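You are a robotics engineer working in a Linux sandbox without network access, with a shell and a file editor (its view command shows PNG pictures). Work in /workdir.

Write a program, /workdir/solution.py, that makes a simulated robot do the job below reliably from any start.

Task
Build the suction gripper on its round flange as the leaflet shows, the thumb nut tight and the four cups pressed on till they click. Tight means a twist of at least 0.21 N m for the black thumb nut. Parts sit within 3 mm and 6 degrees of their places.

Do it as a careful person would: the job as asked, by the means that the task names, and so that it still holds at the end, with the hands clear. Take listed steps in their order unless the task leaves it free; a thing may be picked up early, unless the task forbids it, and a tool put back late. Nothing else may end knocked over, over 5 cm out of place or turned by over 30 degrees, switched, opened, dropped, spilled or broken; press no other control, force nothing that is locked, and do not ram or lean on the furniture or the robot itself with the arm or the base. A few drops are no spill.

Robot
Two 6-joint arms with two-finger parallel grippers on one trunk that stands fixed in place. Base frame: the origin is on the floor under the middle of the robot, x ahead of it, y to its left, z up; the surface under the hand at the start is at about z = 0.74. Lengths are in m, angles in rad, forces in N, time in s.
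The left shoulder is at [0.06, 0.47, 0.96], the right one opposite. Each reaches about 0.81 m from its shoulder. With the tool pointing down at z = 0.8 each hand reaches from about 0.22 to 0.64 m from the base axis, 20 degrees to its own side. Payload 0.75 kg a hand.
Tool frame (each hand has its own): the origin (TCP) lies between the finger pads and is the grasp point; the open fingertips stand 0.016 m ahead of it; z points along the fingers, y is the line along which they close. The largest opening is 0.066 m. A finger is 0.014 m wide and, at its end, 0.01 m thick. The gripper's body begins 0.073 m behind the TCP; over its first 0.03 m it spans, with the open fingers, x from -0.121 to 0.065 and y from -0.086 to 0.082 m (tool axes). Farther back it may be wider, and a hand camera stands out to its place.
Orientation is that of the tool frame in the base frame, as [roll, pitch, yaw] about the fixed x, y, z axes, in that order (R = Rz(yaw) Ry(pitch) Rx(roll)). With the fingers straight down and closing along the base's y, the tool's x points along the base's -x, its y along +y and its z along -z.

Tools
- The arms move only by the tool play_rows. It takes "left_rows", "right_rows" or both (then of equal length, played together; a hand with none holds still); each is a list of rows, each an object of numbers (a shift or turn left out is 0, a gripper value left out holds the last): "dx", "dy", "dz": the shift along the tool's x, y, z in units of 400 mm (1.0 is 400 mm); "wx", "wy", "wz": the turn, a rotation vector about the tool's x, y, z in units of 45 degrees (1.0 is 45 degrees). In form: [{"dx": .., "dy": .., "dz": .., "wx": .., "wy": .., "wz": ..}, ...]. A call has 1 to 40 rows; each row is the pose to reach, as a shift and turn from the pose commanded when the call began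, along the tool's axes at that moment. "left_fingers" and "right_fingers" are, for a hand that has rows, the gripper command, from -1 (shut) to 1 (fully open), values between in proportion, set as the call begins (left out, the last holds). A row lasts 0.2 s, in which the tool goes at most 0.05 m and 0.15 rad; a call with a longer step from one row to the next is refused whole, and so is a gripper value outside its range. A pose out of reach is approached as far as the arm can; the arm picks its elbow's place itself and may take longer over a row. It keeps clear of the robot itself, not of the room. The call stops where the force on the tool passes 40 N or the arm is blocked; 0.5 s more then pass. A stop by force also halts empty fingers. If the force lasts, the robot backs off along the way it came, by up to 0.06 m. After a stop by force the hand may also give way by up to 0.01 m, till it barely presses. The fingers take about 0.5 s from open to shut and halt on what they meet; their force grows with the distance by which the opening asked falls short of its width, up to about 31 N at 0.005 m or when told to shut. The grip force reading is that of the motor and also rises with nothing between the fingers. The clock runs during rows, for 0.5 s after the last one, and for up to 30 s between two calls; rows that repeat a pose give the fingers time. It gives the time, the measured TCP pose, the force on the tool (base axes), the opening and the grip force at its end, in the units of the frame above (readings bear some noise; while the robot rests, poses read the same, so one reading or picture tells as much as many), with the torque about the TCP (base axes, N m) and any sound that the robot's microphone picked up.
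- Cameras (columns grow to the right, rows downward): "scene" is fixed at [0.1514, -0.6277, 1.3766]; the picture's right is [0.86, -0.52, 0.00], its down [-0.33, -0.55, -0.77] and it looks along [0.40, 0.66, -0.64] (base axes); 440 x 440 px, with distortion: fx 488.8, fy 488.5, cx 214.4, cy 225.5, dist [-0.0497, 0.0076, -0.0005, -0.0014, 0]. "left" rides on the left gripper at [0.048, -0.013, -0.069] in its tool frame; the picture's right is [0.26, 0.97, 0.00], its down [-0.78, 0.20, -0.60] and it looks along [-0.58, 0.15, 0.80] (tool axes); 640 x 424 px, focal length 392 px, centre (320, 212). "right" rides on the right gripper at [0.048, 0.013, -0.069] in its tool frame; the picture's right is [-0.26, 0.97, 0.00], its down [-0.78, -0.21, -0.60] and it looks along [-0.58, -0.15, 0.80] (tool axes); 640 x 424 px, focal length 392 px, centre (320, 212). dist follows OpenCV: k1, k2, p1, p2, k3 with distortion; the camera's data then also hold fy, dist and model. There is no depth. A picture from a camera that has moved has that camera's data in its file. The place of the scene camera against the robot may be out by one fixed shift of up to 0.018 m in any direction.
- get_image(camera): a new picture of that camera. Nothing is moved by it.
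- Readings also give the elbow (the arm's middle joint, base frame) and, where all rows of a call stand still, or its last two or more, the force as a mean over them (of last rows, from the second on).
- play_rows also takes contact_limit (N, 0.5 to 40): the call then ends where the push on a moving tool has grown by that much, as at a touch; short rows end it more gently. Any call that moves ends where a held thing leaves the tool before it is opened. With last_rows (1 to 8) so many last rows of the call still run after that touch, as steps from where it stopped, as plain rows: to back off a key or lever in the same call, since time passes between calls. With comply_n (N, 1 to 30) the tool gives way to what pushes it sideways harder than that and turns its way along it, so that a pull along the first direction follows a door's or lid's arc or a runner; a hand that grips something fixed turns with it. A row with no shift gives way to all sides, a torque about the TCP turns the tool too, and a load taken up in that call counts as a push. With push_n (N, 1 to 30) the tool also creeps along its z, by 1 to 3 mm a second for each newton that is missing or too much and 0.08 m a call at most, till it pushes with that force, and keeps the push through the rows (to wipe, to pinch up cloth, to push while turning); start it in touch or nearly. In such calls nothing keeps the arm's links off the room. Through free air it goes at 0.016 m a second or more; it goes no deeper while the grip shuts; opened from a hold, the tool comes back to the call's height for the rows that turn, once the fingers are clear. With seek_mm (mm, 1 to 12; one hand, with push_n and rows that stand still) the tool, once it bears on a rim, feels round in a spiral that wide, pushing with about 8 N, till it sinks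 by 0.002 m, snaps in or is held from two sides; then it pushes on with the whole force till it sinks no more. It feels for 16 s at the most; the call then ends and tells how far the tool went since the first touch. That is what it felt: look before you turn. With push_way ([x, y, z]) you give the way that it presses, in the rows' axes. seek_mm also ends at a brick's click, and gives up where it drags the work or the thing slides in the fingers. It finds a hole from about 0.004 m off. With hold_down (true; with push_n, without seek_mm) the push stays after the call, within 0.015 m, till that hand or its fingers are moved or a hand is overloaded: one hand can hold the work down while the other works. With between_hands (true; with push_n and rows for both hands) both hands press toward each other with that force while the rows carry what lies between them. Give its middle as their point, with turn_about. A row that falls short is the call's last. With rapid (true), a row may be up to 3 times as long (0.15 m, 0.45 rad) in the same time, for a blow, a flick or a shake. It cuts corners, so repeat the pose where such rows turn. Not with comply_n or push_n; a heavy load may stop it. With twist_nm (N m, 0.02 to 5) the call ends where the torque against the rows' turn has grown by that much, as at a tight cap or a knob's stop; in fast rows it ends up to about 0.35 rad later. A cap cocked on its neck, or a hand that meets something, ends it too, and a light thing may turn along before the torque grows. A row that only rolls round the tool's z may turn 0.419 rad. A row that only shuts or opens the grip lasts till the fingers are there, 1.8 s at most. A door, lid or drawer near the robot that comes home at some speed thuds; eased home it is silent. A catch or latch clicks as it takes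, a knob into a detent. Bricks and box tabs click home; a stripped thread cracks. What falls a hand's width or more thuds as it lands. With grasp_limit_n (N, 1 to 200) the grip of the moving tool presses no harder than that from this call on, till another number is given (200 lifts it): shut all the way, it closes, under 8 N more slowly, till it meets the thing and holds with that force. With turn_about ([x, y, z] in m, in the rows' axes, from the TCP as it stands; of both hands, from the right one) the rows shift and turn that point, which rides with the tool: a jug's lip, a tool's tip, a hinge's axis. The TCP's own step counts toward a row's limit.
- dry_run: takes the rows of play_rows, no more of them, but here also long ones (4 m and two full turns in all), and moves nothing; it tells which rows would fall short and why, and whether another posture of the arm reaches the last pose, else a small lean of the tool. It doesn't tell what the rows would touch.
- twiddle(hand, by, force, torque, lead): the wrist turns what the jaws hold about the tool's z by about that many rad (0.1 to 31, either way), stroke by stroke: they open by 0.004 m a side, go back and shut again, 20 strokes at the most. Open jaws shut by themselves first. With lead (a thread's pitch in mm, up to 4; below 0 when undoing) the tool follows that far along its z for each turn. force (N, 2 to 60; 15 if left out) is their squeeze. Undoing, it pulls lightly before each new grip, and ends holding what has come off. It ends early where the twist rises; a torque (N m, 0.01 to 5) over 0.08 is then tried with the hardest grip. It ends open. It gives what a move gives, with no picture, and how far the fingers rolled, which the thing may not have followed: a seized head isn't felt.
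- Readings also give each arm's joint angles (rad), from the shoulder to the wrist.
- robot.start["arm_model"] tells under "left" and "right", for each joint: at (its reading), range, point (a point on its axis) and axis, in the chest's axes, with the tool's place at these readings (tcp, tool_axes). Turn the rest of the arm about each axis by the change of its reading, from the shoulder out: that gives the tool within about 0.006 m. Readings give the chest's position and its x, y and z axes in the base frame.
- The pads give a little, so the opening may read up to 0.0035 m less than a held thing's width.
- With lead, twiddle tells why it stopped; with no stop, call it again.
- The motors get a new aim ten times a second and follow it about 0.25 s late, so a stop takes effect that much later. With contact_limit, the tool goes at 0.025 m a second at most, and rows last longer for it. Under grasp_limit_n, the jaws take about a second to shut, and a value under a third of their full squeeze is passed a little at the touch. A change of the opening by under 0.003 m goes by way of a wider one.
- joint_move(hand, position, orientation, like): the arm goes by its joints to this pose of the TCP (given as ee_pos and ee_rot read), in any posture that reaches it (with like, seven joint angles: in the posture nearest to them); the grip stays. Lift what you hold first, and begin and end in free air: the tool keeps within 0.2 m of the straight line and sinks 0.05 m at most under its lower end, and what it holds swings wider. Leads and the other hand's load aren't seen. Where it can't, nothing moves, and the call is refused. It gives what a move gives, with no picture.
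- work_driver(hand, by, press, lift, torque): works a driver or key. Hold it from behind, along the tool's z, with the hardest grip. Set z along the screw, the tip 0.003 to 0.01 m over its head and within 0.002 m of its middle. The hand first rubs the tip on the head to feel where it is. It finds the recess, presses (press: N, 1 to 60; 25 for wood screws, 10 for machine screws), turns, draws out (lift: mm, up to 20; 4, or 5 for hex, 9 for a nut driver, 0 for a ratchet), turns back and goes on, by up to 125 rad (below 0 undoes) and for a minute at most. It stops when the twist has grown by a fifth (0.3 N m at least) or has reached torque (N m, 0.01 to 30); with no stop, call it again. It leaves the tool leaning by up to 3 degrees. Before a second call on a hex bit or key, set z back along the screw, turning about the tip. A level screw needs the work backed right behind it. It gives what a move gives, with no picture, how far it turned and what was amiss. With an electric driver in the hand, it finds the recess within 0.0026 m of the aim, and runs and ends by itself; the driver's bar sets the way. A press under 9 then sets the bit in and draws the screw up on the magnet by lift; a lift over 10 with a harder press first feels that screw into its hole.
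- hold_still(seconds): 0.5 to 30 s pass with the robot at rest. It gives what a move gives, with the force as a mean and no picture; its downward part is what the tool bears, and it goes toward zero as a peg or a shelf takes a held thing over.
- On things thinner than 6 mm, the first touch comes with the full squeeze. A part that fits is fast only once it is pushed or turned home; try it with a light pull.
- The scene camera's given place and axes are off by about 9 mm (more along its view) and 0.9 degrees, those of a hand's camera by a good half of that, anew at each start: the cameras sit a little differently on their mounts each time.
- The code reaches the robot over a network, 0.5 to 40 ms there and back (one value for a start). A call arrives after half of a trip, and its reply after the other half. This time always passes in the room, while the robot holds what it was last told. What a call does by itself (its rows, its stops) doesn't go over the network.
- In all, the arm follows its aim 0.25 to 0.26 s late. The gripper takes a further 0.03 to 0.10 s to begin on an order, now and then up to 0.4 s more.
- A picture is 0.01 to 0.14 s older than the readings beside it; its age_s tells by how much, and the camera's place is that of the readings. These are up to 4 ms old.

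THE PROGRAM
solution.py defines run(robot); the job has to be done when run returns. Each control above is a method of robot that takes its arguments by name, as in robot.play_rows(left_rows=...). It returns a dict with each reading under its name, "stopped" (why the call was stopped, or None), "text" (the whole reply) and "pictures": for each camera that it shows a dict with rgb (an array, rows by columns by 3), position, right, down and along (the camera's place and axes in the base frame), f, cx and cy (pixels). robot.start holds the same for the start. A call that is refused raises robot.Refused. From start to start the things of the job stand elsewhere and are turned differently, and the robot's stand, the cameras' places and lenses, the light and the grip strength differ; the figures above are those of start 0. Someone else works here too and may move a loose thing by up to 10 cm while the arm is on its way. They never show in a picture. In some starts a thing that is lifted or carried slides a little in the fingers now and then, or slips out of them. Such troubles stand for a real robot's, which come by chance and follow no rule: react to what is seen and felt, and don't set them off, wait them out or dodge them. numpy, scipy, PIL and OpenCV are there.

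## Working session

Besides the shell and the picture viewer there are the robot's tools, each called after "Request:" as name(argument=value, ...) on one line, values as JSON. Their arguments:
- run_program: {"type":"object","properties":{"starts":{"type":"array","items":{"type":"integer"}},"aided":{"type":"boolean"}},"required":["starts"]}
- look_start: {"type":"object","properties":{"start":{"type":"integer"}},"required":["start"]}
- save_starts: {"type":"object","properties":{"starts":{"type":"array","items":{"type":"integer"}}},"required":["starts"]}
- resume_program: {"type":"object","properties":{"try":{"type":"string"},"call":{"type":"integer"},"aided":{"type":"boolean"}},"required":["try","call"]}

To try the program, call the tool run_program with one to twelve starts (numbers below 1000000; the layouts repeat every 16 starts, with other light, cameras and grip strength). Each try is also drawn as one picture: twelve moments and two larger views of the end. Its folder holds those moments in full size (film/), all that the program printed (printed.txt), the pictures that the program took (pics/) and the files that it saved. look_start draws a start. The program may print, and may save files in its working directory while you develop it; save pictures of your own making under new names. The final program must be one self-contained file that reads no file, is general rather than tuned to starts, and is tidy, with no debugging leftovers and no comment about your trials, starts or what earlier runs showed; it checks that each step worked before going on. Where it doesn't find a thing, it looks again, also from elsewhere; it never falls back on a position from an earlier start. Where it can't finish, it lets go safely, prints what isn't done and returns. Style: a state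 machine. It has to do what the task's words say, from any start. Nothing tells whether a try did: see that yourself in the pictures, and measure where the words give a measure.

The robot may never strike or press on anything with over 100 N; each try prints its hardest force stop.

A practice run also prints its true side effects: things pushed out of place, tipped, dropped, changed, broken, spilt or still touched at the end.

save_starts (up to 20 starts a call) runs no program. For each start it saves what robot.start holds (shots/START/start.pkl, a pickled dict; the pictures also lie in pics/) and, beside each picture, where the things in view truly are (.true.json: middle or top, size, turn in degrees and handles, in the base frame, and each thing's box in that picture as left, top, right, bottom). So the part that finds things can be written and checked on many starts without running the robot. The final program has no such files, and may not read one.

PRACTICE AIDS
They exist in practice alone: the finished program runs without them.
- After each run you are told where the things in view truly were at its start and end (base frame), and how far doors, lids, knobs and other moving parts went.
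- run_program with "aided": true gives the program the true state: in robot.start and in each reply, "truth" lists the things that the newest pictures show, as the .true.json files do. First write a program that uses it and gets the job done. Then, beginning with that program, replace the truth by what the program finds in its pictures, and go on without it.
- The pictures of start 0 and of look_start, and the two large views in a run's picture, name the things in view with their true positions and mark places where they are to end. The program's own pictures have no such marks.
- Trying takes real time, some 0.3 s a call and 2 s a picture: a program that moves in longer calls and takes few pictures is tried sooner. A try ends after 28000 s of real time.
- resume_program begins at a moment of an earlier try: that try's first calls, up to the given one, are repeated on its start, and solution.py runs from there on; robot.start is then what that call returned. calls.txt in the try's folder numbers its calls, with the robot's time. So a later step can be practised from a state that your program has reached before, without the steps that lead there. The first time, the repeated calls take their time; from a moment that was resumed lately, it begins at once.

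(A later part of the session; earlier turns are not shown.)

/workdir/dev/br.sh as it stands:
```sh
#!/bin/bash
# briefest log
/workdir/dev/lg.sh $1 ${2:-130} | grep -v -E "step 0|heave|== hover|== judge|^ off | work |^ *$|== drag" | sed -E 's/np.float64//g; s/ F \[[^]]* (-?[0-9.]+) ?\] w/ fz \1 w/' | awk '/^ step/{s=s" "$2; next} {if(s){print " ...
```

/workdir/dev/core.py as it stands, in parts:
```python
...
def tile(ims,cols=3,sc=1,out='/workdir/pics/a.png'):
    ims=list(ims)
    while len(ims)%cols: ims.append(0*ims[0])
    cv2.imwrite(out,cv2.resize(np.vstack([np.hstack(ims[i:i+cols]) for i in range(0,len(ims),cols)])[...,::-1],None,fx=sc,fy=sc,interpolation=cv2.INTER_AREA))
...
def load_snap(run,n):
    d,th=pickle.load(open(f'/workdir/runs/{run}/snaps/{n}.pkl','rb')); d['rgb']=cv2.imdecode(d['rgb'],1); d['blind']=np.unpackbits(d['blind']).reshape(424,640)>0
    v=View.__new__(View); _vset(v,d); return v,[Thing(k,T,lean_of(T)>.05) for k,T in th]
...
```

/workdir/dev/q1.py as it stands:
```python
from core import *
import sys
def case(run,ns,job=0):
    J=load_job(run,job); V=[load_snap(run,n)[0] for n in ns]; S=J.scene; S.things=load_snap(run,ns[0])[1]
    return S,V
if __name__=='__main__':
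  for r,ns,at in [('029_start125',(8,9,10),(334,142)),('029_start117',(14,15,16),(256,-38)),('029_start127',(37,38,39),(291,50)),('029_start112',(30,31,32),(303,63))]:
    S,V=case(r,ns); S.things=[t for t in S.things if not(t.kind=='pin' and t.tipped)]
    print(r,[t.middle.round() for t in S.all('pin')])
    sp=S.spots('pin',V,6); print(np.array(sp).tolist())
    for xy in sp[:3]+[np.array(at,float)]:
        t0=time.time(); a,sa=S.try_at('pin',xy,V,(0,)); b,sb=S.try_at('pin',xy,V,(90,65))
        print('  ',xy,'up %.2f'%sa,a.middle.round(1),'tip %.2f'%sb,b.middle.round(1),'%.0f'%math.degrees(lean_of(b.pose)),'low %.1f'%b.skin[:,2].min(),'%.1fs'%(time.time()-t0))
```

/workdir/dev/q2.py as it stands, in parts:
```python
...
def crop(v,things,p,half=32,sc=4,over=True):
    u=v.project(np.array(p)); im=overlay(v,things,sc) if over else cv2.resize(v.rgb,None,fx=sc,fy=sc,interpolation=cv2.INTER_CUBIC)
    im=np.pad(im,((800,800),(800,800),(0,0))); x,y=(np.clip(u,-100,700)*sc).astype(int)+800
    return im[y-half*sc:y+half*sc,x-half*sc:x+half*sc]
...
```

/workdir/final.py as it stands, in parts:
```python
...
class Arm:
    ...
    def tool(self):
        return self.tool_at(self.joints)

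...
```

Request:
run_program(starts=[128,129,131,132,134,135,137,138,139,140,142,143])

```text
start 128: the program ran to its end; ended at 1192 s after 733 calls; force stops 0; side effects: none; picture: runs/031_start128/film.png
truly, at the start (base frame, m): gripper flange middle [0.464, 0.042, 0.777], turned -102.0 degrees; dowel pin middle [0.417, -0.292, 0.755], turned -21.0 degrees; dowel pin middle [0.367, 0.148, 0.755], turned -88.0 degrees; red gasket middle [0.277, -0.048, 0.742], turned 83.0 degrees; blue cup frame middle [0.497, 0.248, 0.758], turned 140.0 degrees; thick washer middle [0.314, -0.261, 0.742], turned 4.0 degrees; black thumb nut middle [0.361, 0.089, 0.747], turned 141.0 degrees; orange suction cup middle [0.292, -0.131, 0.754], turned 72.0 degrees; orange suction cup middle [0.632, -0.185, 0.754], turned 180.0 degrees; orange suction cup middle [0.314, -0.192, 0.754], turned -63.0 degrees; orange suction cup middle [0.364, -0.026, 0.754], turned -50.0 degrees; wooden rest block middle [0.325, 0.2, 0.747], turned -90.0 degrees; wooden parts board middle [0.435, -0.175, 0.749], turned -90.0 degrees
truly, at the end (base frame, m): gripper flange middle [0.457, 0.123, 0.777], turned 111.0 degrees; dowel pin middle [0.448, 0.148, 0.783], turned 25.0 degrees; dowel pin middle [0.467, 0.098, 0.783], turned 20.0 degrees; red gasket middle [0.458, 0.123, 0.784], turned -69.0 degrees; blue cup frame middle [0.457, 0.124, 0.804], turned 111.0 degrees; black thumb nut middle [0.457, 0.123, 0.809], turned -144.0 degrees; orange suction cup middle [0.405, 0.162, 0.826], turned 28.0 degrees; orange suction cup middle [0.509, 0.085, 0.826], turned -61.0 degrees; orange suction cup middle [0.445, 0.06, 0.826], turned -136.0 degrees; orange suction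 cup middle [0.468, 0.187, 0.826], turned -96.0 degrees; new element middle [0.395, -0.59, 0.767], turned -90.0 degrees; wooden rest block middle [0.325, 0.2, 0.747], turned -90.0 degrees; white fuse middle [0.47, 0.573, 0.765], turned -90.0 degrees; wooden parts board middle [0.435, -0.175, 0.749], turned -90.0 degrees; dark parts rack middle [0.505, 0.635, 0.75], turned -90.0 degrees; clogged element middle [0.435, -0.74, 0.799], turned -90.0 degrees
The suction gripper is built.

start 129: the program ran to its end; ended at 1111 s after 664 calls; force stops 0; side effects: none; picture: runs/031_start129/film.png
truly, at the start (base frame, m): gripper flange middle [0.35, 0.138, 0.777], turned -151.0 degrees; dowel pin middle [0.28, -0.025, 0.755], turned 33.0 degrees; dowel pin middle [0.425, -0.236, 0.755], turned -7.0 degrees; red gasket middle [0.534, 0.172, 0.751], turned 33.0 degrees; blue cup frame middle [0.465, 0.301, 0.758], turned -169.0 degrees; thick washer middle [0.372, -0.191, 0.742], turned 148.0 degrees; black thumb nut middle [0.507, 0.143, 0.747], turned -157.0 degrees; orange suction cup middle [0.314, -0.148, 0.754], turned 121.0 degrees; orange suction cup middle [0.54, 0.031, 0.754], turned 135.0 degrees; orange suction cup middle [0.454, 0.1, 0.754], turned 86.0 degrees; orange suction cup middle [0.563, -0.147, 0.754], turned 167.0 degrees; wooden rest block middle [0.325, 0.3, 0.747], turned -90.0 degrees; wooden parts board middle [0.435, -0.075, 0.749], turned -90.0 degrees; gripper leaflet middle [0.741, 0.15, 0.873], turned -93.0 degrees
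truly, at the end (base frame, m): gripper flange middle [0.353, 0.133, 0.777], turned 139.0 degrees; dowel pin middle [0.333, 0.151, 0.783], turned -69.0 degrees; dowel pin middle [0.373, 0.116, 0.783], turned 145.0 degrees; red gasket middle [0.353, 0.133, 0.784], turned -41.0 degrees; blue cup frame middle [0.353, 0.133, 0.804], turned 138.0 degrees; black thumb nut middle [0.353, 0.133, 0.809], turned 33.0 degrees; orange suction cup middle [0.371, 0.071, 0.826], turned 39.0 degrees; orange suction cup middle [0.334, 0.194, 0.826], turned -160.0 degrees; orange suction cup middle [0.289, 0.144, 0.826], turned -130.0 degrees; orange suction cup middle [0.417, 0.121, 0.826], turned 156.0 degrees; new element middle [0.395, -0.49, 0.767], turned -90.0 degrees; wooden rest block middle [0.325, 0.3, 0.747], turned -90.0 degrees; clogged element middle [0.435, -0.64, 0.799], turned -90.0 degrees; white fuse middle [0.47, 0.673, 0.765], turned -90.0 degrees; white fuse middle [0.47, 0.713, 0.765], turned -90.0 degrees; wooden parts board middle [0.435, -0.075, 0.749], turned -90.0 degrees
The suction gripper is built.

start 131: the program ran to its end; ended at 1104 s after 677 calls; force stops 0; side effects: none; picture: runs/031_start131/film.png
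truly, at the start (base frame, m): gripper flange middle [0.404, 0.001, 0.777], turned -177.0 degrees; dowel pin middle [0.382, -0.104, 0.755], turned -137.0 degrees; dowel pin middle [0.589, -0.25, 0.755], turned 22.0 degrees; red gasket middle [0.338, 0.144, 0.751], turned -100.0 degrees; blue cup frame middle [0.503, 0.241, 0.758], turned -11.0 degrees; thick washer middle [0.402, -0.246, 0.742], turned 174.0 degrees; black thumb nut middle [0.533, -0.062, 0.747], turned 109.0 degrees; orange suction cup middle [0.439, 0.111, 0.754], turned -55.0 degrees; orange suction cup middle [0.541, 0.001, 0.754], turned -153.0 degrees; orange suction cup middle [0.511, 0.118, 0.754], turned 31.0 degrees; orange suction cup middle [0.338, -0.172, 0.754], turned -159.0 degrees; wooden rest block middle [0.371, 0.15, 0.747], turned -88.0 degrees; wooden parts board middle [0.485, -0.225, 0.749], turned -90.0 degrees
truly, at the end (base frame, m): gripper flange middle [0.371, 0.043, 0.777], turned 61.0 degrees; dowel pin middle [0.357, 0.019, 0.783], turned 178.0 degrees; dowel pin middle [0.384, 0.066, 0.783], turned 36.0 degrees; red gasket middle [0.371, 0.042, 0.784], turned -119.0 degrees; blue cup frame middle [0.37, 0.042, 0.804], turned -120.0 degrees; black thumb nut middle [0.371, 0.043, 0.809], turned 45.0 degrees; orange suction cup middle [0.368, 0.107, 0.826], turned -61.0 degrees; orange suction cup middle [0.372, -0.022, 0.826], turned -81.0 degrees; orange suction cup middle [0.427, 0.073, 0.826], turned 80.0 degrees; orange suction cup middle [0.313, 0.011, 0.826], turned 66.0 degrees; wooden parts board middle [0.485, -0.225, 0.749], turned -90.0 degrees; wooden rest block middle [0.377, 0.147, 0.747], turned -89.0 degrees; new element middle [0.445, -0.64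, 0.767], turned -90.0 degrees; dark parts rack middle [0.555, 0.585, 0.75], turned -90.0 degrees
The suction gripper is built.

start 132: the program ran to its end; ended at 1096 s after 660 calls; force stops 0; side effects: none; picture: runs/031_start132/film.png
truly, at the start (base frame, m): gripper flange middle [0.382, -0.002, 0.777], turned -90.0 degrees; dowel pin middle [0.278, -0.249, 0.755], turned 175.0 degrees; dowel pin middle [0.46, 0.083, 0.755], turned 147.0 degrees; red gasket middle [0.596, -0.042, 0.742], turned 72.0 degrees; blue cup frame middle [0.513, 0.212, 0.758], turned 95.0 degrees; thick washer middle [0.322, -0.148, 0.742], turned 133.0 degrees; black thumb nut middle [0.34, -0.222, 0.747], turned -171.0 degrees; orange suction cup middle [0.414, 0.126, 0.754], turned -110.0 degrees; orange suction cup middle [0.594, -0.143, 0.754], turned -93.0 degrees; orange suction cup middle [0.348, 0.104, 0.754], turned 27.0 degrees; orange suction cup middle [0.62, -0.233, 0.754], turned -93.0 degrees; wooden rest block middle [0.325, 0.2, 0.747], turned -90.0 degrees; wooden parts board middle [0.435, -0.175, 0.749], turned -90.0 degrees; gripper leaflet middle [0.776, -0.019, 0.873], turned -97.0 degrees
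truly, at the end (base frame, m): gripper flange middle [0.319, 0.004, 0.777], turned -162.0 degrees; dowel pin middle [0.293, -0.005, 0.783], turned 22.0 degrees; red gasket middle [0.319, 0.004, 0.784], turned 19.0 degrees; blue cup frame middle [0.319, 0.004, 0.804], turned -162.0 degrees; black thumb nut middle [0.319, 0.004, 0.809], turned -19.0 degrees; orange suction cup middle [0.361, 0.054, 0.826], turned 122.0 degrees; orange suction cup middle [0.382, -0.011, 0.826], turned -78.0 degrees; orange suction cup middle [0.256, 0.019, 0.826], turned -37.0 degrees; orange suction cup middle [0.277, -0.045, 0.826], turned -122.0 degrees; red mushroom head middle [0.345, 0.56, 0.754], turned -90.0 degrees; new element middle [0.395, -0.59, 0.767], turned -90.0 degrees; wooden rest block middle [0.325, 0.2, 0.747], turned -90.0 degrees; orange lamp lens middle [0.31, 0.63, 0.751], turned -90.0 degrees; grey fuse cap middle [0.38, 0.63, 0.754], turned -90.0 degrees; wooden parts board middle [0.435, -0.175, 0.749], turned -90.0 degrees; clear relay middle [0.545, 0.585, 0.766], turned -90.0 degrees
The suction gripper is built.

start 134: the program ran to its end; ended at 1208 s after 740 calls; force stops 0; side effects: none; picture: runs/031_start134/film.png
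truly, at the start (base frame, m): gripper flange middle [0.541, 0.206, 0.777], turned 13.0 degrees; dowel pin middle [0.39, 0.094, 0.755], turned -127.0 degrees; dowel pin middle [0.419, 0.003, 0.755], turned 134.0 degrees; red gasket middle [0.297, 0.267, 0.742], turned 6.0 degrees; blue cup frame middle [0.554, 0.009, 0.758], turned -31.0 degrees; thick washer middle [0.553, -0.172, 0.742], turned 5.0 degrees; black thumb nut middle [0.305, -0.158, 0.747], turned 154.0 degrees; orange suction cup middle [0.428, -0.165, 0.762], turned 93.0 degrees; orange suction cup middle [0.293, -0.255, 0.754], turned -33.0 degrees; orange suction cup middle [0.376, -0.031, 0.754], turned 60.0 degrees; orange suction cup middle [0.404, -0.048, 0.76], turned 4.0 degrees; wooden rest block middle [0.325, 0.2, 0.747], turned -90.0 degrees; wooden parts board middle [0.426, -0.193, 0.749], turned -85.0 degrees; gripper leaflet middle [0.775, 0.114, 0.873], turned -94.0 degrees
truly, at the end (base frame, m): gripper flange middle [0.281, 0.013, 0.777], turned -149.0 degrees; dowel pin middle [0.304, 0.027, 0.783], turned 87.0 degrees; dowel pin middle [0.258, -0.001, 0.783], turned 52.0 degrees; blue cup frame middle [0.281, 0.014, 0.804], turned 31.0 degrees; black thumb nut middle [0.281, 0.013, 0.809], turned -139.0 degrees; orange suction cup middle [0.252, -0.044, 0.826], turned -48.0 degrees; orange suction cup middle [0.216, 0.014, 0.826], turned 116.0 degrees; orange suction cup middle [0.346, 0.013, 0.826], turned -34.0 degrees; orange suction cup middle [0.31, 0.071, 0.826], turned 14.0 degrees; new element middle [0.395, -0.59, 0.767], turned -90.0 degrees; wooden rest block middle [0.325, 0.2, 0.747], turned -90.0 degrees; white fuse middle [0.47, 0.573, 0.765], turned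 -90.0 degrees; orange lamp lens middle [0.31, 0.63, 0.751], turned -90.0 degrees; grey fuse cap middle [0.38, 0.63, 0.754], turned -90.0 degrees; wooden parts board middle [0.426, -0.193, 0.749], turned -85.0 degrees; white fuse middle [0.47, 0.613, 0.765], turned -90.0 degrees
The suction gripper is built.

start 135: the program ran to its end; ended at 1130 s after 689 calls; force stops 0; side effects: none; picture: runs/031_start135/film.png
truly, at the start (base frame, m): gripper flange middle [0.435, 0.165, 0.777], turned -120.0 degrees; dowel pin middle [0.414, 0.071, 0.755], turned 80.0 degrees; dowel pin middle [0.508, -0.124, 0.763], turned -15.0 degrees; red gasket middle [0.361, 0.396, 0.742], turned 30.0 degrees; blue cup frame middle [0.52, 0.355, 0.758], turned -149.0 degrees; thick washer middle [0.386, -0.153, 0.742], turned 45.0 degrees; black thumb nut middle [0.32, 0.089, 0.747], turned 102.0 degrees; orange suction cup middle [0.63, -0.106, 0.754], turned 20.0 degrees; orange suction cup middle [0.309, 0.01, 0.754], turned 72.0 degrees; orange suction cup middle [0.326, -0.106, 0.754], turned -36.0 degrees; orange suction cup middle [0.577, 0.196, 0.754], turned 129.0 degrees; wooden parts board middle [0.451, -0.078, 0.749], turned -83.0 degrees; wooden rest block middle [0.375, 0.3, 0.747], turned -90.0 degrees
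truly, at the end (base frame, m): gripper flange middle [0.431, 0.167, 0.777], turned 128.0 degrees; dowel pin middle [0.448, 0.146, 0.783], turned -38.0 degrees; dowel pin middle [0.414, 0.188, 0.783], turned -101.0 degrees; red gasket middle [0.431, 0.168, 0.784], turned 129.0 degrees; blue cup frame middle [0.431, 0.167, 0.804], turned -51.0 degrees; black thumb nut middle [0.431, 0.167, 0.809], turned -73.0 degrees; orange suction cup middle [0.492, 0.145, 0.826], turned 109.0 degrees; orange suction cup middle [0.423, 0.231, 0.826], turned -178.0 degrees; orange suction cup middle [0.37, 0.188, 0.826], turned 69.0 degrees; orange suction cup middle [0.439, 0.103, 0.826], turned 104.0 degrees; wooden rest block middle [0.375, 0.3, 0.747], turned -90.0 degrees; new element middle [0.445, -0.49, 0.767], turned -90.0 degrees; clogged element middle [0.485, -0.64, 0.799], turned -90.0 degrees; red mushroom head middle [0.395, 0.66, 0.754], turned -90.0 degrees; orange lamp lens middle [0.36, 0.73, 0.751], turned -90.0 degrees; grey fuse cap middle [0.43, 0.73, 0.754], turned -90.0 degrees
The suction gripper is built.

start 137: the program ran to its end; ended at 1381 s after 856 calls; force stops 0; side effects: none; picture: runs/031_start137/film.png
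truly, at the start (base frame, m): gripper flange middle [0.389, -0.047, 0.777], turned -91.0 degrees; dowel pin middle [0.526, -0.408, 0.755], turned 162.0 degrees; dowel pin middle [0.326, 0.048, 0.755], turned -141.0 degrees; red gasket middle [0.397, 0.056, 0.742], turned -160.0 degrees; blue cup frame middle [0.533, 0.03, 0.758], turned -165.0 degrees; thick washer middle [0.279, -0.183, 0.742], turned -116.0 degrees; black thumb nut middle [0.286, -0.102, 0.747], turned 81.0 degrees; orange suction cup middle [0.297, -0.011, 0.754], turned -141.0 degrees; orange suction cup middle [0.575, -0.155, 0.754], turned 12.0 degrees; orange suction cup middle [0.317, -0.316, 0.754], turned -43.0 degrees; orange suction cup middle [0.586, -0.245, 0.754], turned 120.0 degrees; wooden parts board middle [0.435, -0.275, 0.749], turned -90.0 degrees; wooden rest block middle [0.325, 0.1, 0.747], turned -90.0 degrees
truly, at the end (base frame, m): gripper flange middle [0.444, 0.177, 0.777], turned -160.0 degrees; dowel pin middle [0.419, 0.168, 0.783], turned -30.0 degrees; dowel pin middle [0.47, 0.186, 0.783], turned 162.0 degrees; red gasket middle [0.444, 0.177, 0.784], turned -160.0 degrees; blue cup frame middle [0.444, 0.177, 0.804], turned 20.0 degrees; black thumb nut middle [0.444, 0.177, 0.809], turned -12.0 degrees; orange suction cup middle [0.404, 0.126, 0.826], turned -134.0 degrees; orange suction cup middle [0.507, 0.164, 0.826], turned 114.0 degrees; orange suction cup middle [0.38, 0.19, 0.826], turned 153.0 degrees; orange suction cup middle [0.483, 0.228, 0.826], turned 4.0 degrees; red mushroom head middle [0.345, 0.46, 0.754], turned -90.0 degrees; orange lamp lens middle [0.31, 0.53, 0.751], turned -90.0 degrees; grey fuse cap middle [0.38, 0.53, 0.754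], turned -90.0 degrees; wooden parts board middle [0.435, -0.275, 0.749], turned -90.0 degrees; clear relay middle [0.545, 0.485, 0.766], turned -90.0 degrees; dark parts rack middle [0.505, 0.535, 0.75], turned -90.0 degrees
The suction gripper is built.

start 138: the program ran to its end; ended at 1521 s after 867 calls; force stops 0; side effects: none; picture: runs/031_start138/film.png
truly, at the start (base frame, m): gripper flange middle [0.372, 0.171, 0.777], turned -179.0 degrees; dowel pin middle [0.481, -0.029, 0.763], turned -157.0 degrees; dowel pin middle [0.428, -0.194, 0.763], turned -172.0 degrees; red gasket middle [0.381, 0.386, 0.742], turned -58.0 degrees; blue cup frame middle [0.543, 0.352, 0.758], turned 141.0 degrees; thick washer middle [0.379, 0.084, 0.742], turned 113.0 degrees; black thumb nut middle [0.292, -0.178, 0.747], turned -37.0 degrees; orange suction cup middle [0.383, 0.283, 0.754], turned 175.0 degrees; orange suction cup middle [0.28, -0.032, 0.754], turned 71.0 degrees; orange suction cup middle [0.297, 0.082, 0.754], turned 14.0 degrees; orange suction cup middle [0.545, 0.125, 0.754], turned -74.0 degrees; wooden parts board middle [0.421, -0.099, 0.749], turned -91.0 degrees; wooden rest block middle [0.325, 0.3, 0.747], turned -90.0 degrees; gripper leaflet middle [0.771, 0.131, 0.873], turned -83.0 degrees
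truly, at the end (base frame, m): gripper flange middle [0.366, 0.177, 0.777], turned 108.0 degrees; dowel pin middle [0.357, 0.203, 0.783], turned -159.0 degrees; dowel pin middle [0.374, 0.152, 0.783], turned 57.0 degrees; red gasket middle [0.366, 0.177, 0.784], turned -71.0 degrees; blue cup frame middle [0.365, 0.177, 0.804], turned 108.0 degrees; thick washer middle [0.365, 0.177, 0.8], turned -60.0 degrees; black thumb nut middle [0.366, 0.177, 0.809], turned -56.0 degrees; orange suction cup middle [0.35, 0.114, 0.826], turned 63.0 degrees; orange suction cup middle [0.38, 0.239, 0.826], turned -92.0 degrees; orange suction cup middle [0.415, 0.135, 0.826], turned 178.0 degrees; orange suction cup middle [0.316, 0.218, 0.826], turned 160.0 degrees; new element middle [0.395, -0.49, 0.767], turned -90.0 degrees; wooden rest block middle [0.325, 0.3, 0.747], turned -90.0 degrees; clogged element middle [0.435, -0.64, 0.799], turned -90.0 degrees; wooden parts board middle [0.421, -0.099, 0.749], turned -91.0 degrees; clear relay middle [0.545, 0.685, 0.766], turned -90.0 degrees
The suction gripper is built.

start 139: the program ran to its end; ended at 1316 s after 754 calls; force stops 0; side effects: none; picture: runs/031_start139/film.png
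truly, at the start (base frame, m): gripper flange middle [0.239, 0.049, 0.777], turned 83.0 degrees; dowel pin middle [0.282, -0.079, 0.755], turned 68.0 degrees; dowel pin middle [0.454, -0.015, 0.755], turned 129.0 degrees; red gasket middle [0.27, 0.209, 0.752], turned -90.0 degrees; blue cup frame middle [0.408, 0.174, 0.758], turned -69.0 degrees; thick washer middle [0.449, -0.367, 0.742], turned 28.0 degrees; black thumb nut middle [0.557, -0.108, 0.747], turned -29.0 degrees; orange suction cup middle [0.262, -0.237, 0.754], turned -46.0 degrees; orange suction cup middle [0.376, -0.08, 0.754], turned -46.0 degrees; orange suction cup middle [0.409, 0.059, 0.754], turned -171.0 degrees; orange suction cup middle [0.381, 0.001, 0.754], turned 171.0 degrees; wooden parts board middle [0.385, -0.225, 0.749], turned -90.0 degrees; wooden rest block middle [0.238, 0.185, 0.747], turned -110.0 degrees; gripper leaflet middle [0.716, 0.014, 0.873], turned -88.0 degrees
truly, at the end (base frame, m): gripper flange middle [0.285, 0.005, 0.777], turned -69.0 degrees; dowel pin middle [0.276, 0.03, 0.783], turned -148.0 degrees; dowel pin middle [0.295, -0.021, 0.783], turned 167.0 degrees; red gasket middle [0.285, 0.004, 0.784], turned -69.0 degrees; blue cup frame middle [0.285, 0.005, 0.804], turned 108.0 degrees; black thumb nut middle [0.285, 0.005, 0.809], turned -56.0 degrees; orange suction cup middle [0.335, -0.037, 0.826], turned 153.0 degrees; orange suction cup middle [0.27, -0.058, 0.826], turned 74.0 degrees; orange suction cup middle [0.236, 0.046, 0.826], turned -49.0 degrees; orange suction cup middle [0.301, 0.067, 0.826], turned -94.0 degrees; wooden parts board middle [0.385, -0.225, 0.749], turned -90.0 degrees; new element middle [0.345, -0.64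, 0.767], turned -90.0 degrees; wooden rest block middle [0.238, 0.185, 0.747], turned -110.0 degrees; clear relay middle [0.495, 0.585, 0.766], turned -90.0 degrees
The suction gripper is built.

start 140: the program ran to its end; ended at 1059 s after 624 calls; force stops 0; side effects: none; picture: runs/031_start140/film.png
truly, at the start (base frame, m): gripper flange middle [0.534, 0.337, 0.777], turned 159.0 degrees; dowel pin middle [0.325, -0.157, 0.755], turned -13.0 degrees; dowel pin middle [0.461, -0.059, 0.763], turned -41.0 degrees; red gasket middle [0.415, 0.157, 0.742], turned 38.0 degrees; blue cup frame middle [0.569, 0.182, 0.758], turned 80.0 degrees; thick washer middle [0.307, -0.009, 0.742], turned -151.0 degrees; black thumb nut middle [0.496, 0.051, 0.747], turned -100.0 degrees; orange suction cup middle [0.351, 0.067, 0.754], turned -96.0 degrees; orange suction cup middle [0.437, 0.042, 0.754], turned -35.0 degrees; orange suction cup middle [0.582, 0.023, 0.754], turned -101.0 degrees; orange suction cup middle [0.414, -0.04, 0.762], turned 67.0 degrees; wooden rest block middle [0.375, 0.25, 0.747], turned -90.0 degrees; wooden parts board middle [0.462, -0.12, 0.749], turned -95.0 degrees; red mushroom head middle [0.395, 0.61, 0.754], turned -90.0 degrees; white fuse middle [0.52, 0.623, 0.765], turned -90.0 degrees
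truly, at the end (base frame, m): gripper flange middle [0.53, 0.338, 0.777], turned 103.0 degrees; dowel pin middle [0.536, 0.311, 0.783], turned -88.0 degrees; dowel pin middle [0.524, 0.364, 0.783], turned -97.0 degrees; red gasket middle [0.53, 0.337, 0.784], turned 102.0 degrees; blue cup frame middle [0.53, 0.337, 0.804], turned 103.0 degrees; black thumb nut middle [0.53, 0.338, 0.809], turned 124.0 degrees; orange suction cup middle [0.509, 0.276, 0.826], turned -151.0 degrees; orange suction cup middle [0.551, 0.399, 0.826], turned 22.0 degrees; orange suction cup middle [0.575, 0.291, 0.826], turned -24.0 degrees; orange suction cup middle [0.484, 0.383, 0.826], turned 20.0 degrees; wooden rest block middle [0.375, 0.25, 0.747], turned -90.0 degrees; new element middle [0.445, -0.54, 0.767], turned -90.0 degrees; red mushroom head middle [0.395, 0.61, 0.754], turned -90.0 degrees; orange lamp lens middle [0.36, 0.68, 0.751], turned -90.0 degrees; white fuse middle [0.52, 0.623, 0.765], turned -90.0 degrees; grey fuse cap middle [0.43, 0.68, 0.754], turned -90.0 degrees
The suction gripper is built.

start 142: the program ran to its end; ended at 961 s after 573 calls; force stops 0; side effects: none; picture: runs/031_start142/film.png
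truly, at the start (base frame, m): gripper flange middle [0.402, 0.155, 0.777], turned -12.0 degrees; dowel pin middle [0.496, 0.157, 0.755], turned -103.0 degrees; dowel pin middle [0.519, 0.106, 0.755], turned -121.0 degrees; red gasket middle [0.285, 0.134, 0.742], turned -55.0 degrees; blue cup frame middle [0.442, 0.313, 0.758], turned -15.0 degrees; thick washer middle [0.292, 0.025, 0.742], turned -159.0 degrees; black thumb nut middle [0.293, -0.143, 0.747], turned -124.0 degrees; orange suction cup middle [0.305, 0.23, 0.754], turned 77.0 degrees; orange suction cup middle [0.355, -0.06, 0.753], turned 34.0 degrees; orange suction cup middle [0.498, -0.261, 0.754], turned 136.0 degrees; orange suction cup middle [0.527, 0.066, 0.754], turned 6.0 degrees; wooden rest block middle [0.325, 0.3, 0.747], turned -90.0 degrees; wooden parts board middle [0.431, -0.08, 0.749], turned -93.0 degrees; gripper leaflet middle [0.692, 0.143, 0.873], turned -99.0 degrees
truly, at the end (base frame, m): gripper flange middle [0.403, 0.158, 0.777], turned -74.0 degrees; dowel pin middle [0.395, 0.184, 0.783], turned -154.0 degrees; dowel pin middle [0.41, 0.132, 0.783], turned -133.0 degrees; red gasket middle [0.403, 0.159, 0.784], turned -75.0 degrees; blue cup frame middle [0.402, 0.157, 0.804], turned -74.0 degrees; black thumb nut middle [0.403, 0.158, 0.809], turned 123.0 degrees; orange suction cup middle [0.42, 0.219, 0.826], turned -43.0 degrees; orange suction cup middle [0.355, 0.201, 0.826], turned -135.0 degrees; orange suction cup middle [0.384, 0.095, 0.826], turned 113.0 degrees; orange suction cup middle [0.45, 0.113, 0.826], turned 15.0 degrees; new element middle [0.395, -0.49, 0.767], turned -90.0 degrees; wooden rest block middle [0.325, 0.3, 0.747], turned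 -90.0 degrees; clogged element middle [0.435, -0.64, 0.799], turned -90.0 degrees; white fuse middle [0.47, 0.673, 0.765], turned -90.0 degrees; white fuse middle [0.47, 0.713, 0.765], turned -90.0 degrees; wooden parts board middle [0.431, -0.08, 0.749], turned -93.0 degrees
The suction gripper is built.

start 143: the program ran to its end; ended at 1261 s after 773 calls; force stops 0; side effects: none; picture: runs/031_start143/film.png
truly, at the start (base frame, m): gripper flange middle [0.552, 0.065, 0.777], turned -172.0 degrees; dowel pin middle [0.269, 0.136, 0.755], turned -31.0 degrees; dowel pin middle [0.42, 0.112, 0.755], turned -50.0 degrees; red gasket middle [0.297, -0.019, 0.742], turned -140.0 degrees; blue cup frame middle [0.563, 0.327, 0.758], turned 166.0 degrees; thick washer middle [0.347, -0.187, 0.742], turned 158.0 degrees; black thumb nut middle [0.463, 0.191, 0.747], turned -109.0 degrees; orange suction cup middle [0.369, -0.249, 0.754], turned 161.0 degrees; orange suction cup middle [0.566, -0.096, 0.754], turned -100.0 degrees; orange suction cup middle [0.36, 0.058, 0.754], turned 77.0 degrees; orange suction cup middle [0.482, -0.297, 0.754], turned -180.0 degrees; wooden parts board middle [0.435, -0.125, 0.749], turned -90.0 degrees; wooden rest block middle [0.325, 0.25, 0.747], turned -90.0 degrees
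truly, at the end (base frame, m): gripper flange middle [0.398, 0.329, 0.777], turned 178.0 degrees; dowel pin middle [0.371, 0.33, 0.783], turned -31.0 degrees; dowel pin middle [0.425, 0.328, 0.783], turned 45.0 degrees; red gasket middle [0.398, 0.329, 0.784], turned -1.0 degrees; blue cup frame middle [0.398, 0.329, 0.804], turned 178.0 degrees; black thumb nut middle [0.398, 0.329, 0.809], turned 51.0 degrees; orange suction cup middle [0.452, 0.293, 0.826], turned -43.0 degrees; orange suction cup middle [0.342, 0.297, 0.826], turned 69.0 degrees; orange suction cup middle [0.454, 0.361, 0.826], turned -167.0 degrees; orange suction cup middle [0.344, 0.365, 0.826], turned 138.0 degrees; new element middle [0.395, -0.54, 0.767], turned -90.0 degrees; wooden rest block middle [0.325, 0.25, 0.747], turned -90.0 degrees; red mushroom head middle [0.345, 0.61, 0.754], turned -90.0 degrees; white fuse middle [0.47, 0.623, 0.765], turned -90.0 degrees; orange lamp lens middle [0.31, 0.68, 0.751], turned -90.0 degrees; clogged element middle [0.435, -0.69, 0.799], turned -90.0 degrees
The suction gripper is built.
```

```bash
cd /workdir; cp -r src src_031; cat dev/odd.sh; bash dev/odd.sh 031 | cut -c1-200
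```

```text
#!/bin/bash
# only what is out of the ordinary
for d in /workdir/runs/$1_start*; do r=$(basename $d); echo "#### $r $(grep -o 'heard: [a-z ]*' $d/replies.txt | sort | uniq -c | tr -s ' \n' ' ')"
/workdir/dev/br.sh $r 140 | grep -v -E "CHECK \[\('(pin|gasket|frame|washer|cup)', \(-?[01]\.[0-9]\)\)|CHECK \[\('nut', \(7|errand none|== (survey|finish|inspect|leave|tighten)|aside|stalls 1( 2)?$|drag \[" | awk '/^ errand/{e=$0; n=1; if($0~/cost [1-9][0-9]/){print; n=0}; next} /TIGHT/{printf "%s\n",$0; next} {if(n){print e; n=0}; print}'; done
#### 031_start128  4 heard: snap 
 errand l flange (467,49) cost 13.9 take 2.2 lean 22 open 16 slant 22 -> [455. 130.] 0
 errand l nut (363,95) cost 0.2 take 0.1 lean 0 open 16 slant 0 -> seat
 CHECK [('nut', (8.2))]
 flange False [0. 0. 0. 0.] sup 0.04
 TIGHT 0.36 0.58
#### 031_start129  4 heard: snap 
 TIGHT 0.35 -0.25
#### 031_start131  4 heard: snap 
 errand l flange (399,3) cost 11.0 take 2.0 lean 15 open 16 slant 14 -> [365. 40.] 0
 errand l gasket (333,147) cost 7.4 take 3.2 lean 21 open 16 slant 0 -> [355. 250.] 0
== find 190 t 291
 found gasket [343.3 146.6 753.3] lean 20
 errand l frame (498,244) cost 0.4 take 0.2 lean 0 open 15 slant 0 -> seat
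 seen False [0. 0. 0.] sup -0.04
== find 247 t 374
 found frame [552.2 202. 757.8] lean 0
 TIGHT 0.33 0.61
#### 031_start132  4 heard: snap 
 errand r gasket (594,-32) cost 17.5 take 9.8 lean 37 open 16 slant 37 -> [ 485. -350.] 0
 TIGHT 0.33 0.32
#### 031_start134  4 heard: snap 
 TIGHT 0.4 0.50
 errand r cup (404,-48) cost 20.3 take 4.1 lean 28 open 16 slant 127 -> [415. -20.] 100
 seen False [0. 0. 0.] sup 0.01
== find 630 t 1006
 found cup [399.4 -37.2 754.1] lean 179
 errand l cup (399,-37) cost 19.6 take 6.4 lean 44 open 16 slant 135 -> [455. 130.] 100
 set down False [0. 0. 0.] sup -0.03
== find 663 t 1068
 found cup [457. 140.9 752.5] lean 72
 errand l cup (457,140) cost 13.5 take 5.9 lean 19 open 16 slant 52 -> [435. 170.] 0
#### 031_start135  4 heard: snap 
 errand l frame (517,357) cost 0.1 take 0.1 lean 0 open 15 slant 0 -> seat
== recover 205 t 332
 slipped fz -2.1 w0.1
== find 209 t 336
 found frame [514.9 359.2 757.6] lean 0
 TIGHT 0.36 0.33
 errand r cup (628,-103) cost 11.2 take 4.9 lean 37 open 16 slant 37 -> [335. -10.] 0
#### 031_start137  4 heard: snap 1 heard: thud 
 errand l flange (392,-49) cost 12.5 take 2.7 lean 30 open 16 slant 29 -> [455. 170.] 0
 errand l gasket (401,53) cost 0.5 take 0.5 lean 0 open 16 slant 0 -> seat
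== recover 207 t 338
 slipped fz -1. w0.2
== find 211 t 343
 found gasket [387.7 154.4 742.1] lean 0
 errand l gasket (387,154) cost 7.6 take 3.6 lean 0 open 6 slant 0 -> [315. 200.] 0
 flight stopped : the held thing left the tool fz -0.7 w0.0
== recover 231 t 379
 slipped fz -0.7 w0.0
== find 235 t 384
 found gasket [311.2 156.3 741.9] lean 0
 errand l gasket (311,156) cost 1.1 take 0.1 lean 0 open 16 slant 0 -> seat
== recover 252 t 409
 slipped fz 3. w0.0
== find 256 t 414
 found gasket [309.3 154.4 741.9] lean 0
 errand l frame (537,26) cost 15.1 take 1.4 lean 15 open 15 slant 14 -> [435. 20.] 0
 TIGHT 0.38 0.34
#### 031_start138  4 heard: snap 1 heard: thud 
 errand l pin (315,20) cost 0.2 take 0.2 lean 0 open 16 slant 0 -> seat
 flight stopped : the held thing left the tool fz -0.4 w0.0
== recover 150 t 349
 slipped fz -0.4 w0.0
== find 154 t 354
 found pin [321.8 38.4 743.9] lean 90
 errand l pin (321,38) cost 14.7 take 0.2 lean 0 open 16 slant 90 -> [445. 300.] 90
== find 187 t 409
 found pin [444.4 300.9 743.9] lean 90
 errand l pin (444,300) cost 12.4 take 3.9 lean 37 open 16 slant 52 -> seat
   stalls 1 2 3 4
== draw_out 224 t 478
   stalls 1 2 3 4
== draw_out 243 t 503
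   stalls 1 2 3 4
== draw_out 259 t 525
   stalls 1 2 3 4
== draw_out 277 t 550
== put_back 279 t 552
== find 295 t 574
 found pin [444.9 301.3 743.9] lean 90
 errand l pin (444,301) cost 17.1 take 3.1 lean 0 open 16 slant 90 -> [475. 280.] 90
== find 326 t 626
 found pin [473.9 280.5 744. ] lean 90
 errand l pin (473,280) cost 11.8 take 5.6 lean 44 open 16 slant 45 -> seat
 errand l pin (478,277) cost 11.8 take 5.6 lean 45 open 16 slant 45 -> seat
 errand l nut (315,20) cost 0.2 take 0.2 lean 0 open 16 slant 0 -> seat
 CHECK [('nut', (8.1))]
 TIGHT 0.31 0.37
#### 031_start139  4 heard: snap 
 errand l gasket (263,209) cost 14.5 take 4.3 lean 0 open 0 slant 0 -> shove [35. 20. 0.]
== shove 193 t 323
 shove [0.1 0.7 0.3] fz -0.5 w0.2
 shove [0.4 1.1 0.4] fz 0.6 w0.2
 shove [-0.9 -0.1 0.5] fz 0.7 w0.2
 shove [ 1.1 -0.5 0.3] fz 0.3 w0.2
== find 204 t 338
 found gasket [273.1 211.5 742.1] lean 0
 errand l gasket (273,211) cost 32.7 take 0.3 lean 0 open 0 slant 0 -> shove [ 0. 40. 0.]
== shove 214 t 375
 shove [ 0.5 0.5 -0.2] fz -0.1 w0.0
 shove [ 1.1 0.6 -0.3] fz -1. w0.0
 shove [-0.6 -1. -0.2] fz -2.3 w0.0
 shove [-1.4 0.9 -0.4] fz -2.6 w0.0
== find 225 t 390
 found gasket [277.4 242.1 742.3] lean 0
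 errand l gasket (277,242) cost 12.8 take 0.5 lean 0 open 0 slant 0 -> shove [ 10. -39. 0.]
== shove 235 t 434
 shove [ 0.1 -0.4 0.8] fz 0.9 w0.0
 shove [ 0.7 -0. 1.1] fz 0.1 w0.0
 shove [-1.3 0.7 -0.2] fz 1.9 w0.0
== find 246 t 448
 found gasket [280.8 223.2 742.1] lean 0
 errand l frame (402,174) cost 0.2 take 0.1 lean 0 open 15 slant 0 -> seat
   stalls 1 2 3 1 2 1 2 3
 TIGHT 0.31 0.69
#### 031_start140  4 heard: snap 
 errand l washer (305,-9) cost 0.5 take 0.5 lean 0 open 16 slant 0 -> seat
 seen False [0. 0. 0.] sup 0.00
== find 238 t 372
 found washer [340.4 -74.6 742.1] lean 0
 TIGHT 0.35 -0.04
#### 031_start142  4 heard: snap 
 TIGHT 0.42 0.20
 errand l cup (352,-62) cost 12.3 take 10.4 lean 41 open 6 slant 29 -> seat
#### 031_start143  4 heard: snap 
 errand l flange (556,66) cost 17.4 take 2.2 lean 30 open 15 slant 29 -> [405. 330.] 0
 errand l gasket (296,-31) cost 1.3 take 1.2 lean 7 open 16 slant 7 -> seat
 seen False [0. 0. 0.] sup 0.03
== find 179 t 269
 found gasket [283.3 -72.6 742.1] lean 0
 TIGHT 0.4 0.10
```

```bash
cd /workdir; awk '/== find 187/,/== put_back/' runs/031_start138/log.txt | cut -c1-150 | grep -v "refit\|snap" | head -120
```

```text
== find 187 t 409
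   found pin [444.4 300.9 743.9] lean 90
== choose 193 t 420
    so far l pin    (444,300) cost 12.4 take 3.9 lean 37 open 16 slant 52 -> seat | other l pin    (444,300) cost 13.0 take 0.1 lean 0 open 16 slant 9
  errand l pin    (444,300) cost 12.4 take 3.9 lean 37 open 16 slant 52 -> seat
== approach 193 t 420
  seen True [ 1.4  0.7 -0. ] sup 0.42
  seen True [-0.3 -0.   0. ] sup 0.41
== grasp 198 t 439
    down 10 [0.9 0.5 0.4] fz 3.0
    down 3 [-0.1 -0.2  0. ] fz 2.2
    down 0 [ 1.4 -0.3  1.2] fz 1.6
  shut [ 0.6 -0.   0.9] F [-0.4 -0.4 -0.6] M [ 0.   -0.03  0.02] w 6.6 g 32
== lift 203 t 445
  in hand [-0.4    0.038  0.116 -0.002  0.009 -0.003] w 6.6
== aim 206 t 447
== align 206 t 447
  in hand [-0.344 -0.098  0.579  0.001  0.071  0.002] w 6.6
  flange True [ 0.803 -1.18   0.016 -0.   ] sup 0.84
  in hand [-0.429 -0.111  0.208  0.001  0.04   0.002] w 6.6
  flange True [ 0.024 -0.064  0.053  0.   ] sup 0.80
== hover 211 t 458
    down 6 [ 0.9 -0.7 -0.3] fz 0.7
    down 4 [0.9 0.3 0.4] fz 0.3
    down 2.5 [0.5 0.2 1.1] fz 1.5
    down 2 [0.5 0.  1.2] fz 3.0
    down 2 [ 0.7 -0.3  1.2] fz 5.0
    down 2 [ 1.2 -0.4  1.4] fz 4.4
== insert 218 t 465
  step 0 [ 1.1 -0.3 17.2] F [-0.6  0.6  6.4] M [-0.13 -0.02  0.01] w 6.6 g 32 
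  step 1 [ 0.7 -1.  17.2] F [-1.4  1.3  8.6] M [-0.09 -0.02 -0.01] w 6.6 g 32 
  step 2 [ 0.1 -1.5 17. ] F [-0.3  1.4  6.1] M [-0.03  0.04 -0.02] w 6.6 g 32 
  step 3 [-0.8 -1.7 17. ] F [-2.9  0.1  6.3] M [-0.05  0.04 -0.02] w 6.6 g 32 
  step 4 [-1.3 -1.6 16.5] F [-2.2  2.2 12.9] M [-0.22  0.18 -0.12] w 6.6 g 32 
== judge 223 t 478
  in hand [-0.42  -0.004  0.196 -0.001  0.037 -0.001] w 6.6
  flange True [ 0.532 -0.105  0.028  0.   ] sup 0.83
  off [-2.5 -0.9 16.5]
== draw_out 224 t 478
== align 226 t 480
  in hand [-0.516 -0.055 -0.085 -0.     0.009 -0.   ] w 6.6
  flange True [-0.644 -0.026  0.071 -0.001] sup 0.83
  in hand [-0.529 -0.108  0.387  0.001  0.042  0.001] w 6.6
  flange True [ 0.351  0.242 -0.01   0.   ] sup 0.84
== hover 230 t 483
    down 6 [-0.1 -0.8 -0.8] fz 0.8
    down 4 [0.3 0.6 0. ] fz -1.1
    down 2.5 [-0.6 -0.7  1. ] fz 1.5
    down 2 [ 1.  -0.7  1.2] fz 4.3
    down 2 [ 0.6 -0.4  1.3] fz 3.8
    down 2 [ 0.8 -0.4  1.1] fz 6.5
== insert 237 t 490
  step 0 [ 0.8 -0.3 17. ] F [-1.7  0.1  9.3] M [-0.2   0.1  -0.03] w 6.6 g 32 
  step 1 [ 1.  -0.4 17. ] F [-1.4  1.4  6.1] M [-0.01 -0.02 -0.02] w 6.6 g 32 
  step 2 [ 1.1 -0.2 16.7] F [-0.3  0.7  7. ] M [-0.05  0.03 -0.03] w 6.6 g 32 
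  step 3 [ 0.7 -0.  16.4] F [-2.1  2.2  6.6] M [-0.11  0.07 -0.08] w 6.6 g 32 
  step 4 [ 0.3 -0.4 16.1] F [-1.7  2.7 12.1] M [-0.22  0.15 -0.11] w 6.6 g 32 
== judge 242 t 503
  in hand [-0.525 -0.002 -0.384 -0.    -0.033 -0.   ] w 6.6
  flange True [ 0.176 -0.204 -0.05  -0.001] sup 0.83
  off [ 0.4  1.9 16.7]
== draw_out 243 t 503
== align 245 t 505
  in hand [-0.343  0.013 -0.092  0.     0.02   0.   ] w 6.6
  flange True [-0.45   0.223  0.018  0.001] sup 0.82
  in hand [-0.386  0.017  0.031  0.     0.03   0.   ] w 6.6
  flange True [-0.087 -0.173  0.057 -0.001] sup 0.84
== hover 249 t 508
    down 6 [2.3 0.2 0.7] fz 1.7
    down 4 [-1.1  0.1  0. ] fz 1.0
    down 2.5 [ 0.  -0.1  0.1] fz 3.2
== insert 253 t 512
  step 0 [ 0.7 -0.5 16.5] F [-2.5  2.9  6.5] M [-0.05  0.09 -0.06] w 6.6 g 32 
  step 1 [ 1.6 -1.  16.7] F [-0.1  0.5  5.2] M [ 0.   -0.1   0.14] w 6.6 g 32 
  step 2 [ 1.8 -1.1 16.5] F [0.4 0.9 6.6] M [-0.05 -0.01  0.04] w 6.6 g 32 
  step 3 [ 0.6 -1.  16.5] F [-1.5  0.5  5.8] M [-0.09  0.06 -0.1 ] w 6.6 g 32 
  step 4 [ 0.4 -1.5 15.9] F [-2.5  2.2  9.1] M [-0.16  0.2  -0.09] w 6.6 g 32 
== judge 258 t 525
  in hand [-0.439  0.041  0.159 -0.     0.026 -0.   ] w 6.6
  flange True [ 0.743 -0.069 -0.061  0.   ] sup 0.81
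  off [-0.9 -1.4 15.8]
== draw_out 259 t 525
== align 261 t 528
  in hand [-0.549  0.014 -0.498  0.    -0.04   0.   ] w 6.6
  flange True [-0.472  0.13   0.04   0.002] sup 0.83
  in hand [-0.461 -0.029  0.124  0.     0.041  0.   ] w 6.6
  flange True [ 0.203 -0.185 -0.025 -0.001] sup 0.81
== hover 265 t 530
    down 6 [-0.6  0.5 -0.8] fz 1.5
    down 4 [-0.8  0.3 -1.2] fz 1.6
    down 2.5 [ 0.8 -0.8  0.2] fz 1.4
    down 2 [ 0.5 -0.2  0.4] fz 2.6
    down 2 [-0.4 -0.2  0.3] fz 0.3
== insert 271 t 536
  step 0 [ 0.7 -0.7 15.9] F [-2.4  2.1  4.3] M [-0.06  0.11 -0.06] w 6.6 g 32 
  step 1 [ 1.8 -0.8 16. ] F [-0.8  1.9  7.4] M [-0.11  0.09 -0.07] w 6.6 g 32 
  step 2 [ 0.8 -0.8 16. ] F [-1.8  1.2  4.1] M [ 0.    0.   -0.01] w 6.6 g 32 
  step 3 [ 0.4 -1.  15.8] F [-3.6  1.9  8.1] M [-0.12  0.1  -0.1 ] w 6.6 g 32 
  step 4 [ 0.3 -1.9 15.4] F [-2.   1.2  8.9] M [-0.15  0.16 -0.12] w 6.6 g 32 
== judge 276 t 550
  in hand [ 0.467 -0.015 -4.043  0.001 -0.039  0.002] w 6.6
  flange True [ 0.159  0.033 -0.036 -0.001] sup 0.82
  off [ 0.7  2.2 18.9]
== draw_out 277 t 550
== align 279 t 552
== put_back 279 t 552
```

```bash
cd /workdir; awk '/== find 326/,/== release/' runs/031_start138/log.txt | cut -c1-150 | grep -v "refit\|  down" | tail -42; awk '/== find 187/,/== put_back/' runs/031_start138/log.txt | grep -B1 -A1 "in hand" | cut -c1-120 | head -40
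```

```text
    so far l pin    (473,280) cost 11.8 take 5.6 lean 44 open 16 slant 45 -> seat | other l pin    (473,280) cost 13.0 take 0.1 lean 0 open 16 slant 9
  errand l pin    (473,280) cost 11.8 take 5.6 lean 44 open 16 slant 45 -> seat
== approach 332 t 638
  seen True [ 4.3 -3.   0. ] sup 0.48
     [snap 56]
== choose 335 t 659
     [snap job 7]
    so far l pin    (478,277) cost 11.8 take 5.6 lean 45 open 16 slant 45 -> seat | other l pin    (478,277) cost 13.0 take 0.1 lean 0 open 16 slant 9
  errand l pin    (478,277) cost 11.8 take 5.6 lean 45 open 16 slant 45 -> seat
== approach 335 t 659
  seen True [-0.5  0.2  0. ] sup 0.51
     [snap 57]
  seen True [-0.2  0.1  0.1] sup 0.52
     [snap 58]
== grasp 339 t 666
  shut [-0.6  0.1  0. ] F [-1.5  0.1  0.4] M [ 0.02 -0.03  0.01] w 6.6 g 32
== lift 344 t 672
  in hand [-0.523  0.093  1.627 -0.001 -0.031 -0.001] w 6.6
     [snap 59]
== aim 347 t 674
== align 347 t 674
  in hand [-0.607  0.059  1.2   -0.001 -0.011 -0.001] w 6.6
     [snap 60]
  flange True [ 0.686 -1.893  0.022 -0.002] sup 0.84
  in hand [-0.646  0.061  1.23  -0.001 -0.014 -0.001] w 6.6
     [snap 61]
  flange True [ 0.02   0.077 -0.01  -0.001] sup 0.84
== hover 352 t 687
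== insert 359 t 693
  step 0 [ 0.5  0.8 14.1] F [-2.3  0.3  0.9] M [-0.01  0.08 -0.06] w 6.6 g 32 
  step 0 [ 0.7 -0.5 11.9] F [-2.2  1.7  2.7] M [ 0.07 -0.05  0.03] w 6.6 g 31 
  step 0 [0.3 0.2 9.9] F [-0.1 -0.8  1.2] M [-0.06  0.08 -0.02] w 6.6 g 32 
  step 0 [-0.7 -0.3  8.1] F [-1.7  0.   1. ] M [-0.05  0.01 -0.08] w 6.6 g 33 
  step 0 [ 0.3 -0.1  5.5] F [-0.8  0.1  1.4] M [-0.02  0.07 -0.05] w 6.6 g 32 
  step 0 [-0.5 -0.1  2.2] F [-2.3  1.2  1.4] M [-0.04  0.01 -0.01] w 6.6 g 32 
  step 0 [ 0.  -0.6  1.8] F [-2.5  2.2  5.1] M [ 0.   0.1 -0.1] w 6.6 g 32 
== judge 366 t 700
  in hand [-0.536  0.078  1.567 -0.002  0.02  -0.002] w 6.6
     [snap 62]
  flange True [-0.02  -0.266  0.021  0.   ] sup 0.81
  off [-0.5 -1.3  1.6]
== release 367 t 700
    refit 0.12 0.20
  in hand [-0.4    0.038  0.116 -0.002  0.009 -0.003] w 6.6
     [snap 30]
--
    refit 0.67 0.52
  in hand [-0.344 -0.098  0.579  0.001  0.071  0.002] w 6.6
     [snap 31]
--
    refit 0.58 0.46
  in hand [-0.429 -0.111  0.208  0.001  0.04   0.002] w 6.6
     [snap 32]
--
    refit 0.45 0.31
  in hand [-0.42  -0.004  0.196 -0.001  0.037 -0.001] w 6.6
     [snap 33]
--
    refit 0.46 0.45
  in hand [-0.516 -0.055 -0.085 -0.     0.009 -0.   ] w 6.6
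     [snap 34]
--
    refit 0.55 0.47
  in hand [-0.529 -0.108  0.387  0.001  0.042  0.001] w 6.6
     [snap 35]
--
    refit 0.58 0.45
  in hand [-0.525 -0.002 -0.384 -0.    -0.033 -0.   ] w 6.6
     [snap 36]
--
    refit 0.38 0.23
  in hand [-0.343  0.013 -0.092  0.     0.02   0.   ] w 6.6
     [snap 37]
--
    refit 0.39 0.28
  in hand [-0.386  0.017  0.031  0.     0.03   0.   ] w 6.6
     [snap 38]
--
    refit 0.44 0.42
  in hand [-0.439  0.041  0.159 -0.     0.026 -0.   ] w 6.6
     [snap 39]
--
```

```bash
cd /workdir/dev; cat snaps.py q2.py | head -40; export OMP_NUM_THREADS=1; python3 - <<'EOF'
from q2 import *
ims=[]
for n in (28,29,30,31,32,33,35,60,61):
    v,t=load_snap('031_start138',n)
    pins=[x for x in t if x.kind=='pin']
    p=min(pins,key=lambda x:norm(x.middle-v.tool[:3,3]))
    ims.append(cv2.resize(crop(v,t,p.middle,70,3,True),(420,420)))
tile(ims,3,1)
EOF
```

```text
from core import *
import sys
sel=[load_snap(sys.argv[1],int(k)) for k in sys.argv[2].split(',')]
raw=len(sys.argv)>5
tile([v.rgb if raw else overlay(v,t) for v,t in sel],int(sys.argv[3]),float(sys.argv[4]) if len(sys.argv)>4 else .8)
from q1 import *
def crop(v,things,p,half=32,sc=4,over=True):
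    u=v.project(np.array(p)); im=overlay(v,things,sc) if over else cv2.resize(v.rgb,None,fx=sc,fy=sc,interpolation=cv2.INTER_CUBIC)
    im=np.pad(im,((800,800),(800,800),(0,0))); x,y=(np.clip(u,-100,700)*sc).astype(int)+800
    return im[y-half*sc:y+half*sc,x-half*sc:x+half*sc]
if __name__=='__main__':
  ims=[]
  for r,ns,at in [('029_start125',(8,9,10),(337,140)),('029_start117',(14,15,16),(255,-31)),('029_start127',(37,38,39),(296,50)),('029_start112',(30,31,32),(305,68))]:
    S,V=case(r,ns); S.things=[t for t in S.things if not(t.kind=='pin' and t.tipped)]
    res=[]
    for turn in np.arange(0,math.pi,deg(10)):
        g=Thing('pin',resting('pin',rot_z(turn)@rot_x(deg(90)),np.array(at,float),TABLE),True)
        off=grid(12,1.5); sc=support(g,V,S.things,off,2.0); g.pose=shifted(g.pose,off[sc.argmax()]); s0=sc.max()
        fit(g,V,S.things,STANDING,pivot=g.shape.middle); res.append((support(g,V,S.things)[0],s0,g))
    res.sort(key=lambda e:-e[0]); print(r,[('%.2f %.2f'%e[:2],e[2].middle.round(1).tolist()) for e in res[:3]])
    g=res[0][2]
    for v in V: ims+=[crop(v,[g],g.middle,over=False),crop(v,[g],g.middle)]
  tile(ims,6,1)
```

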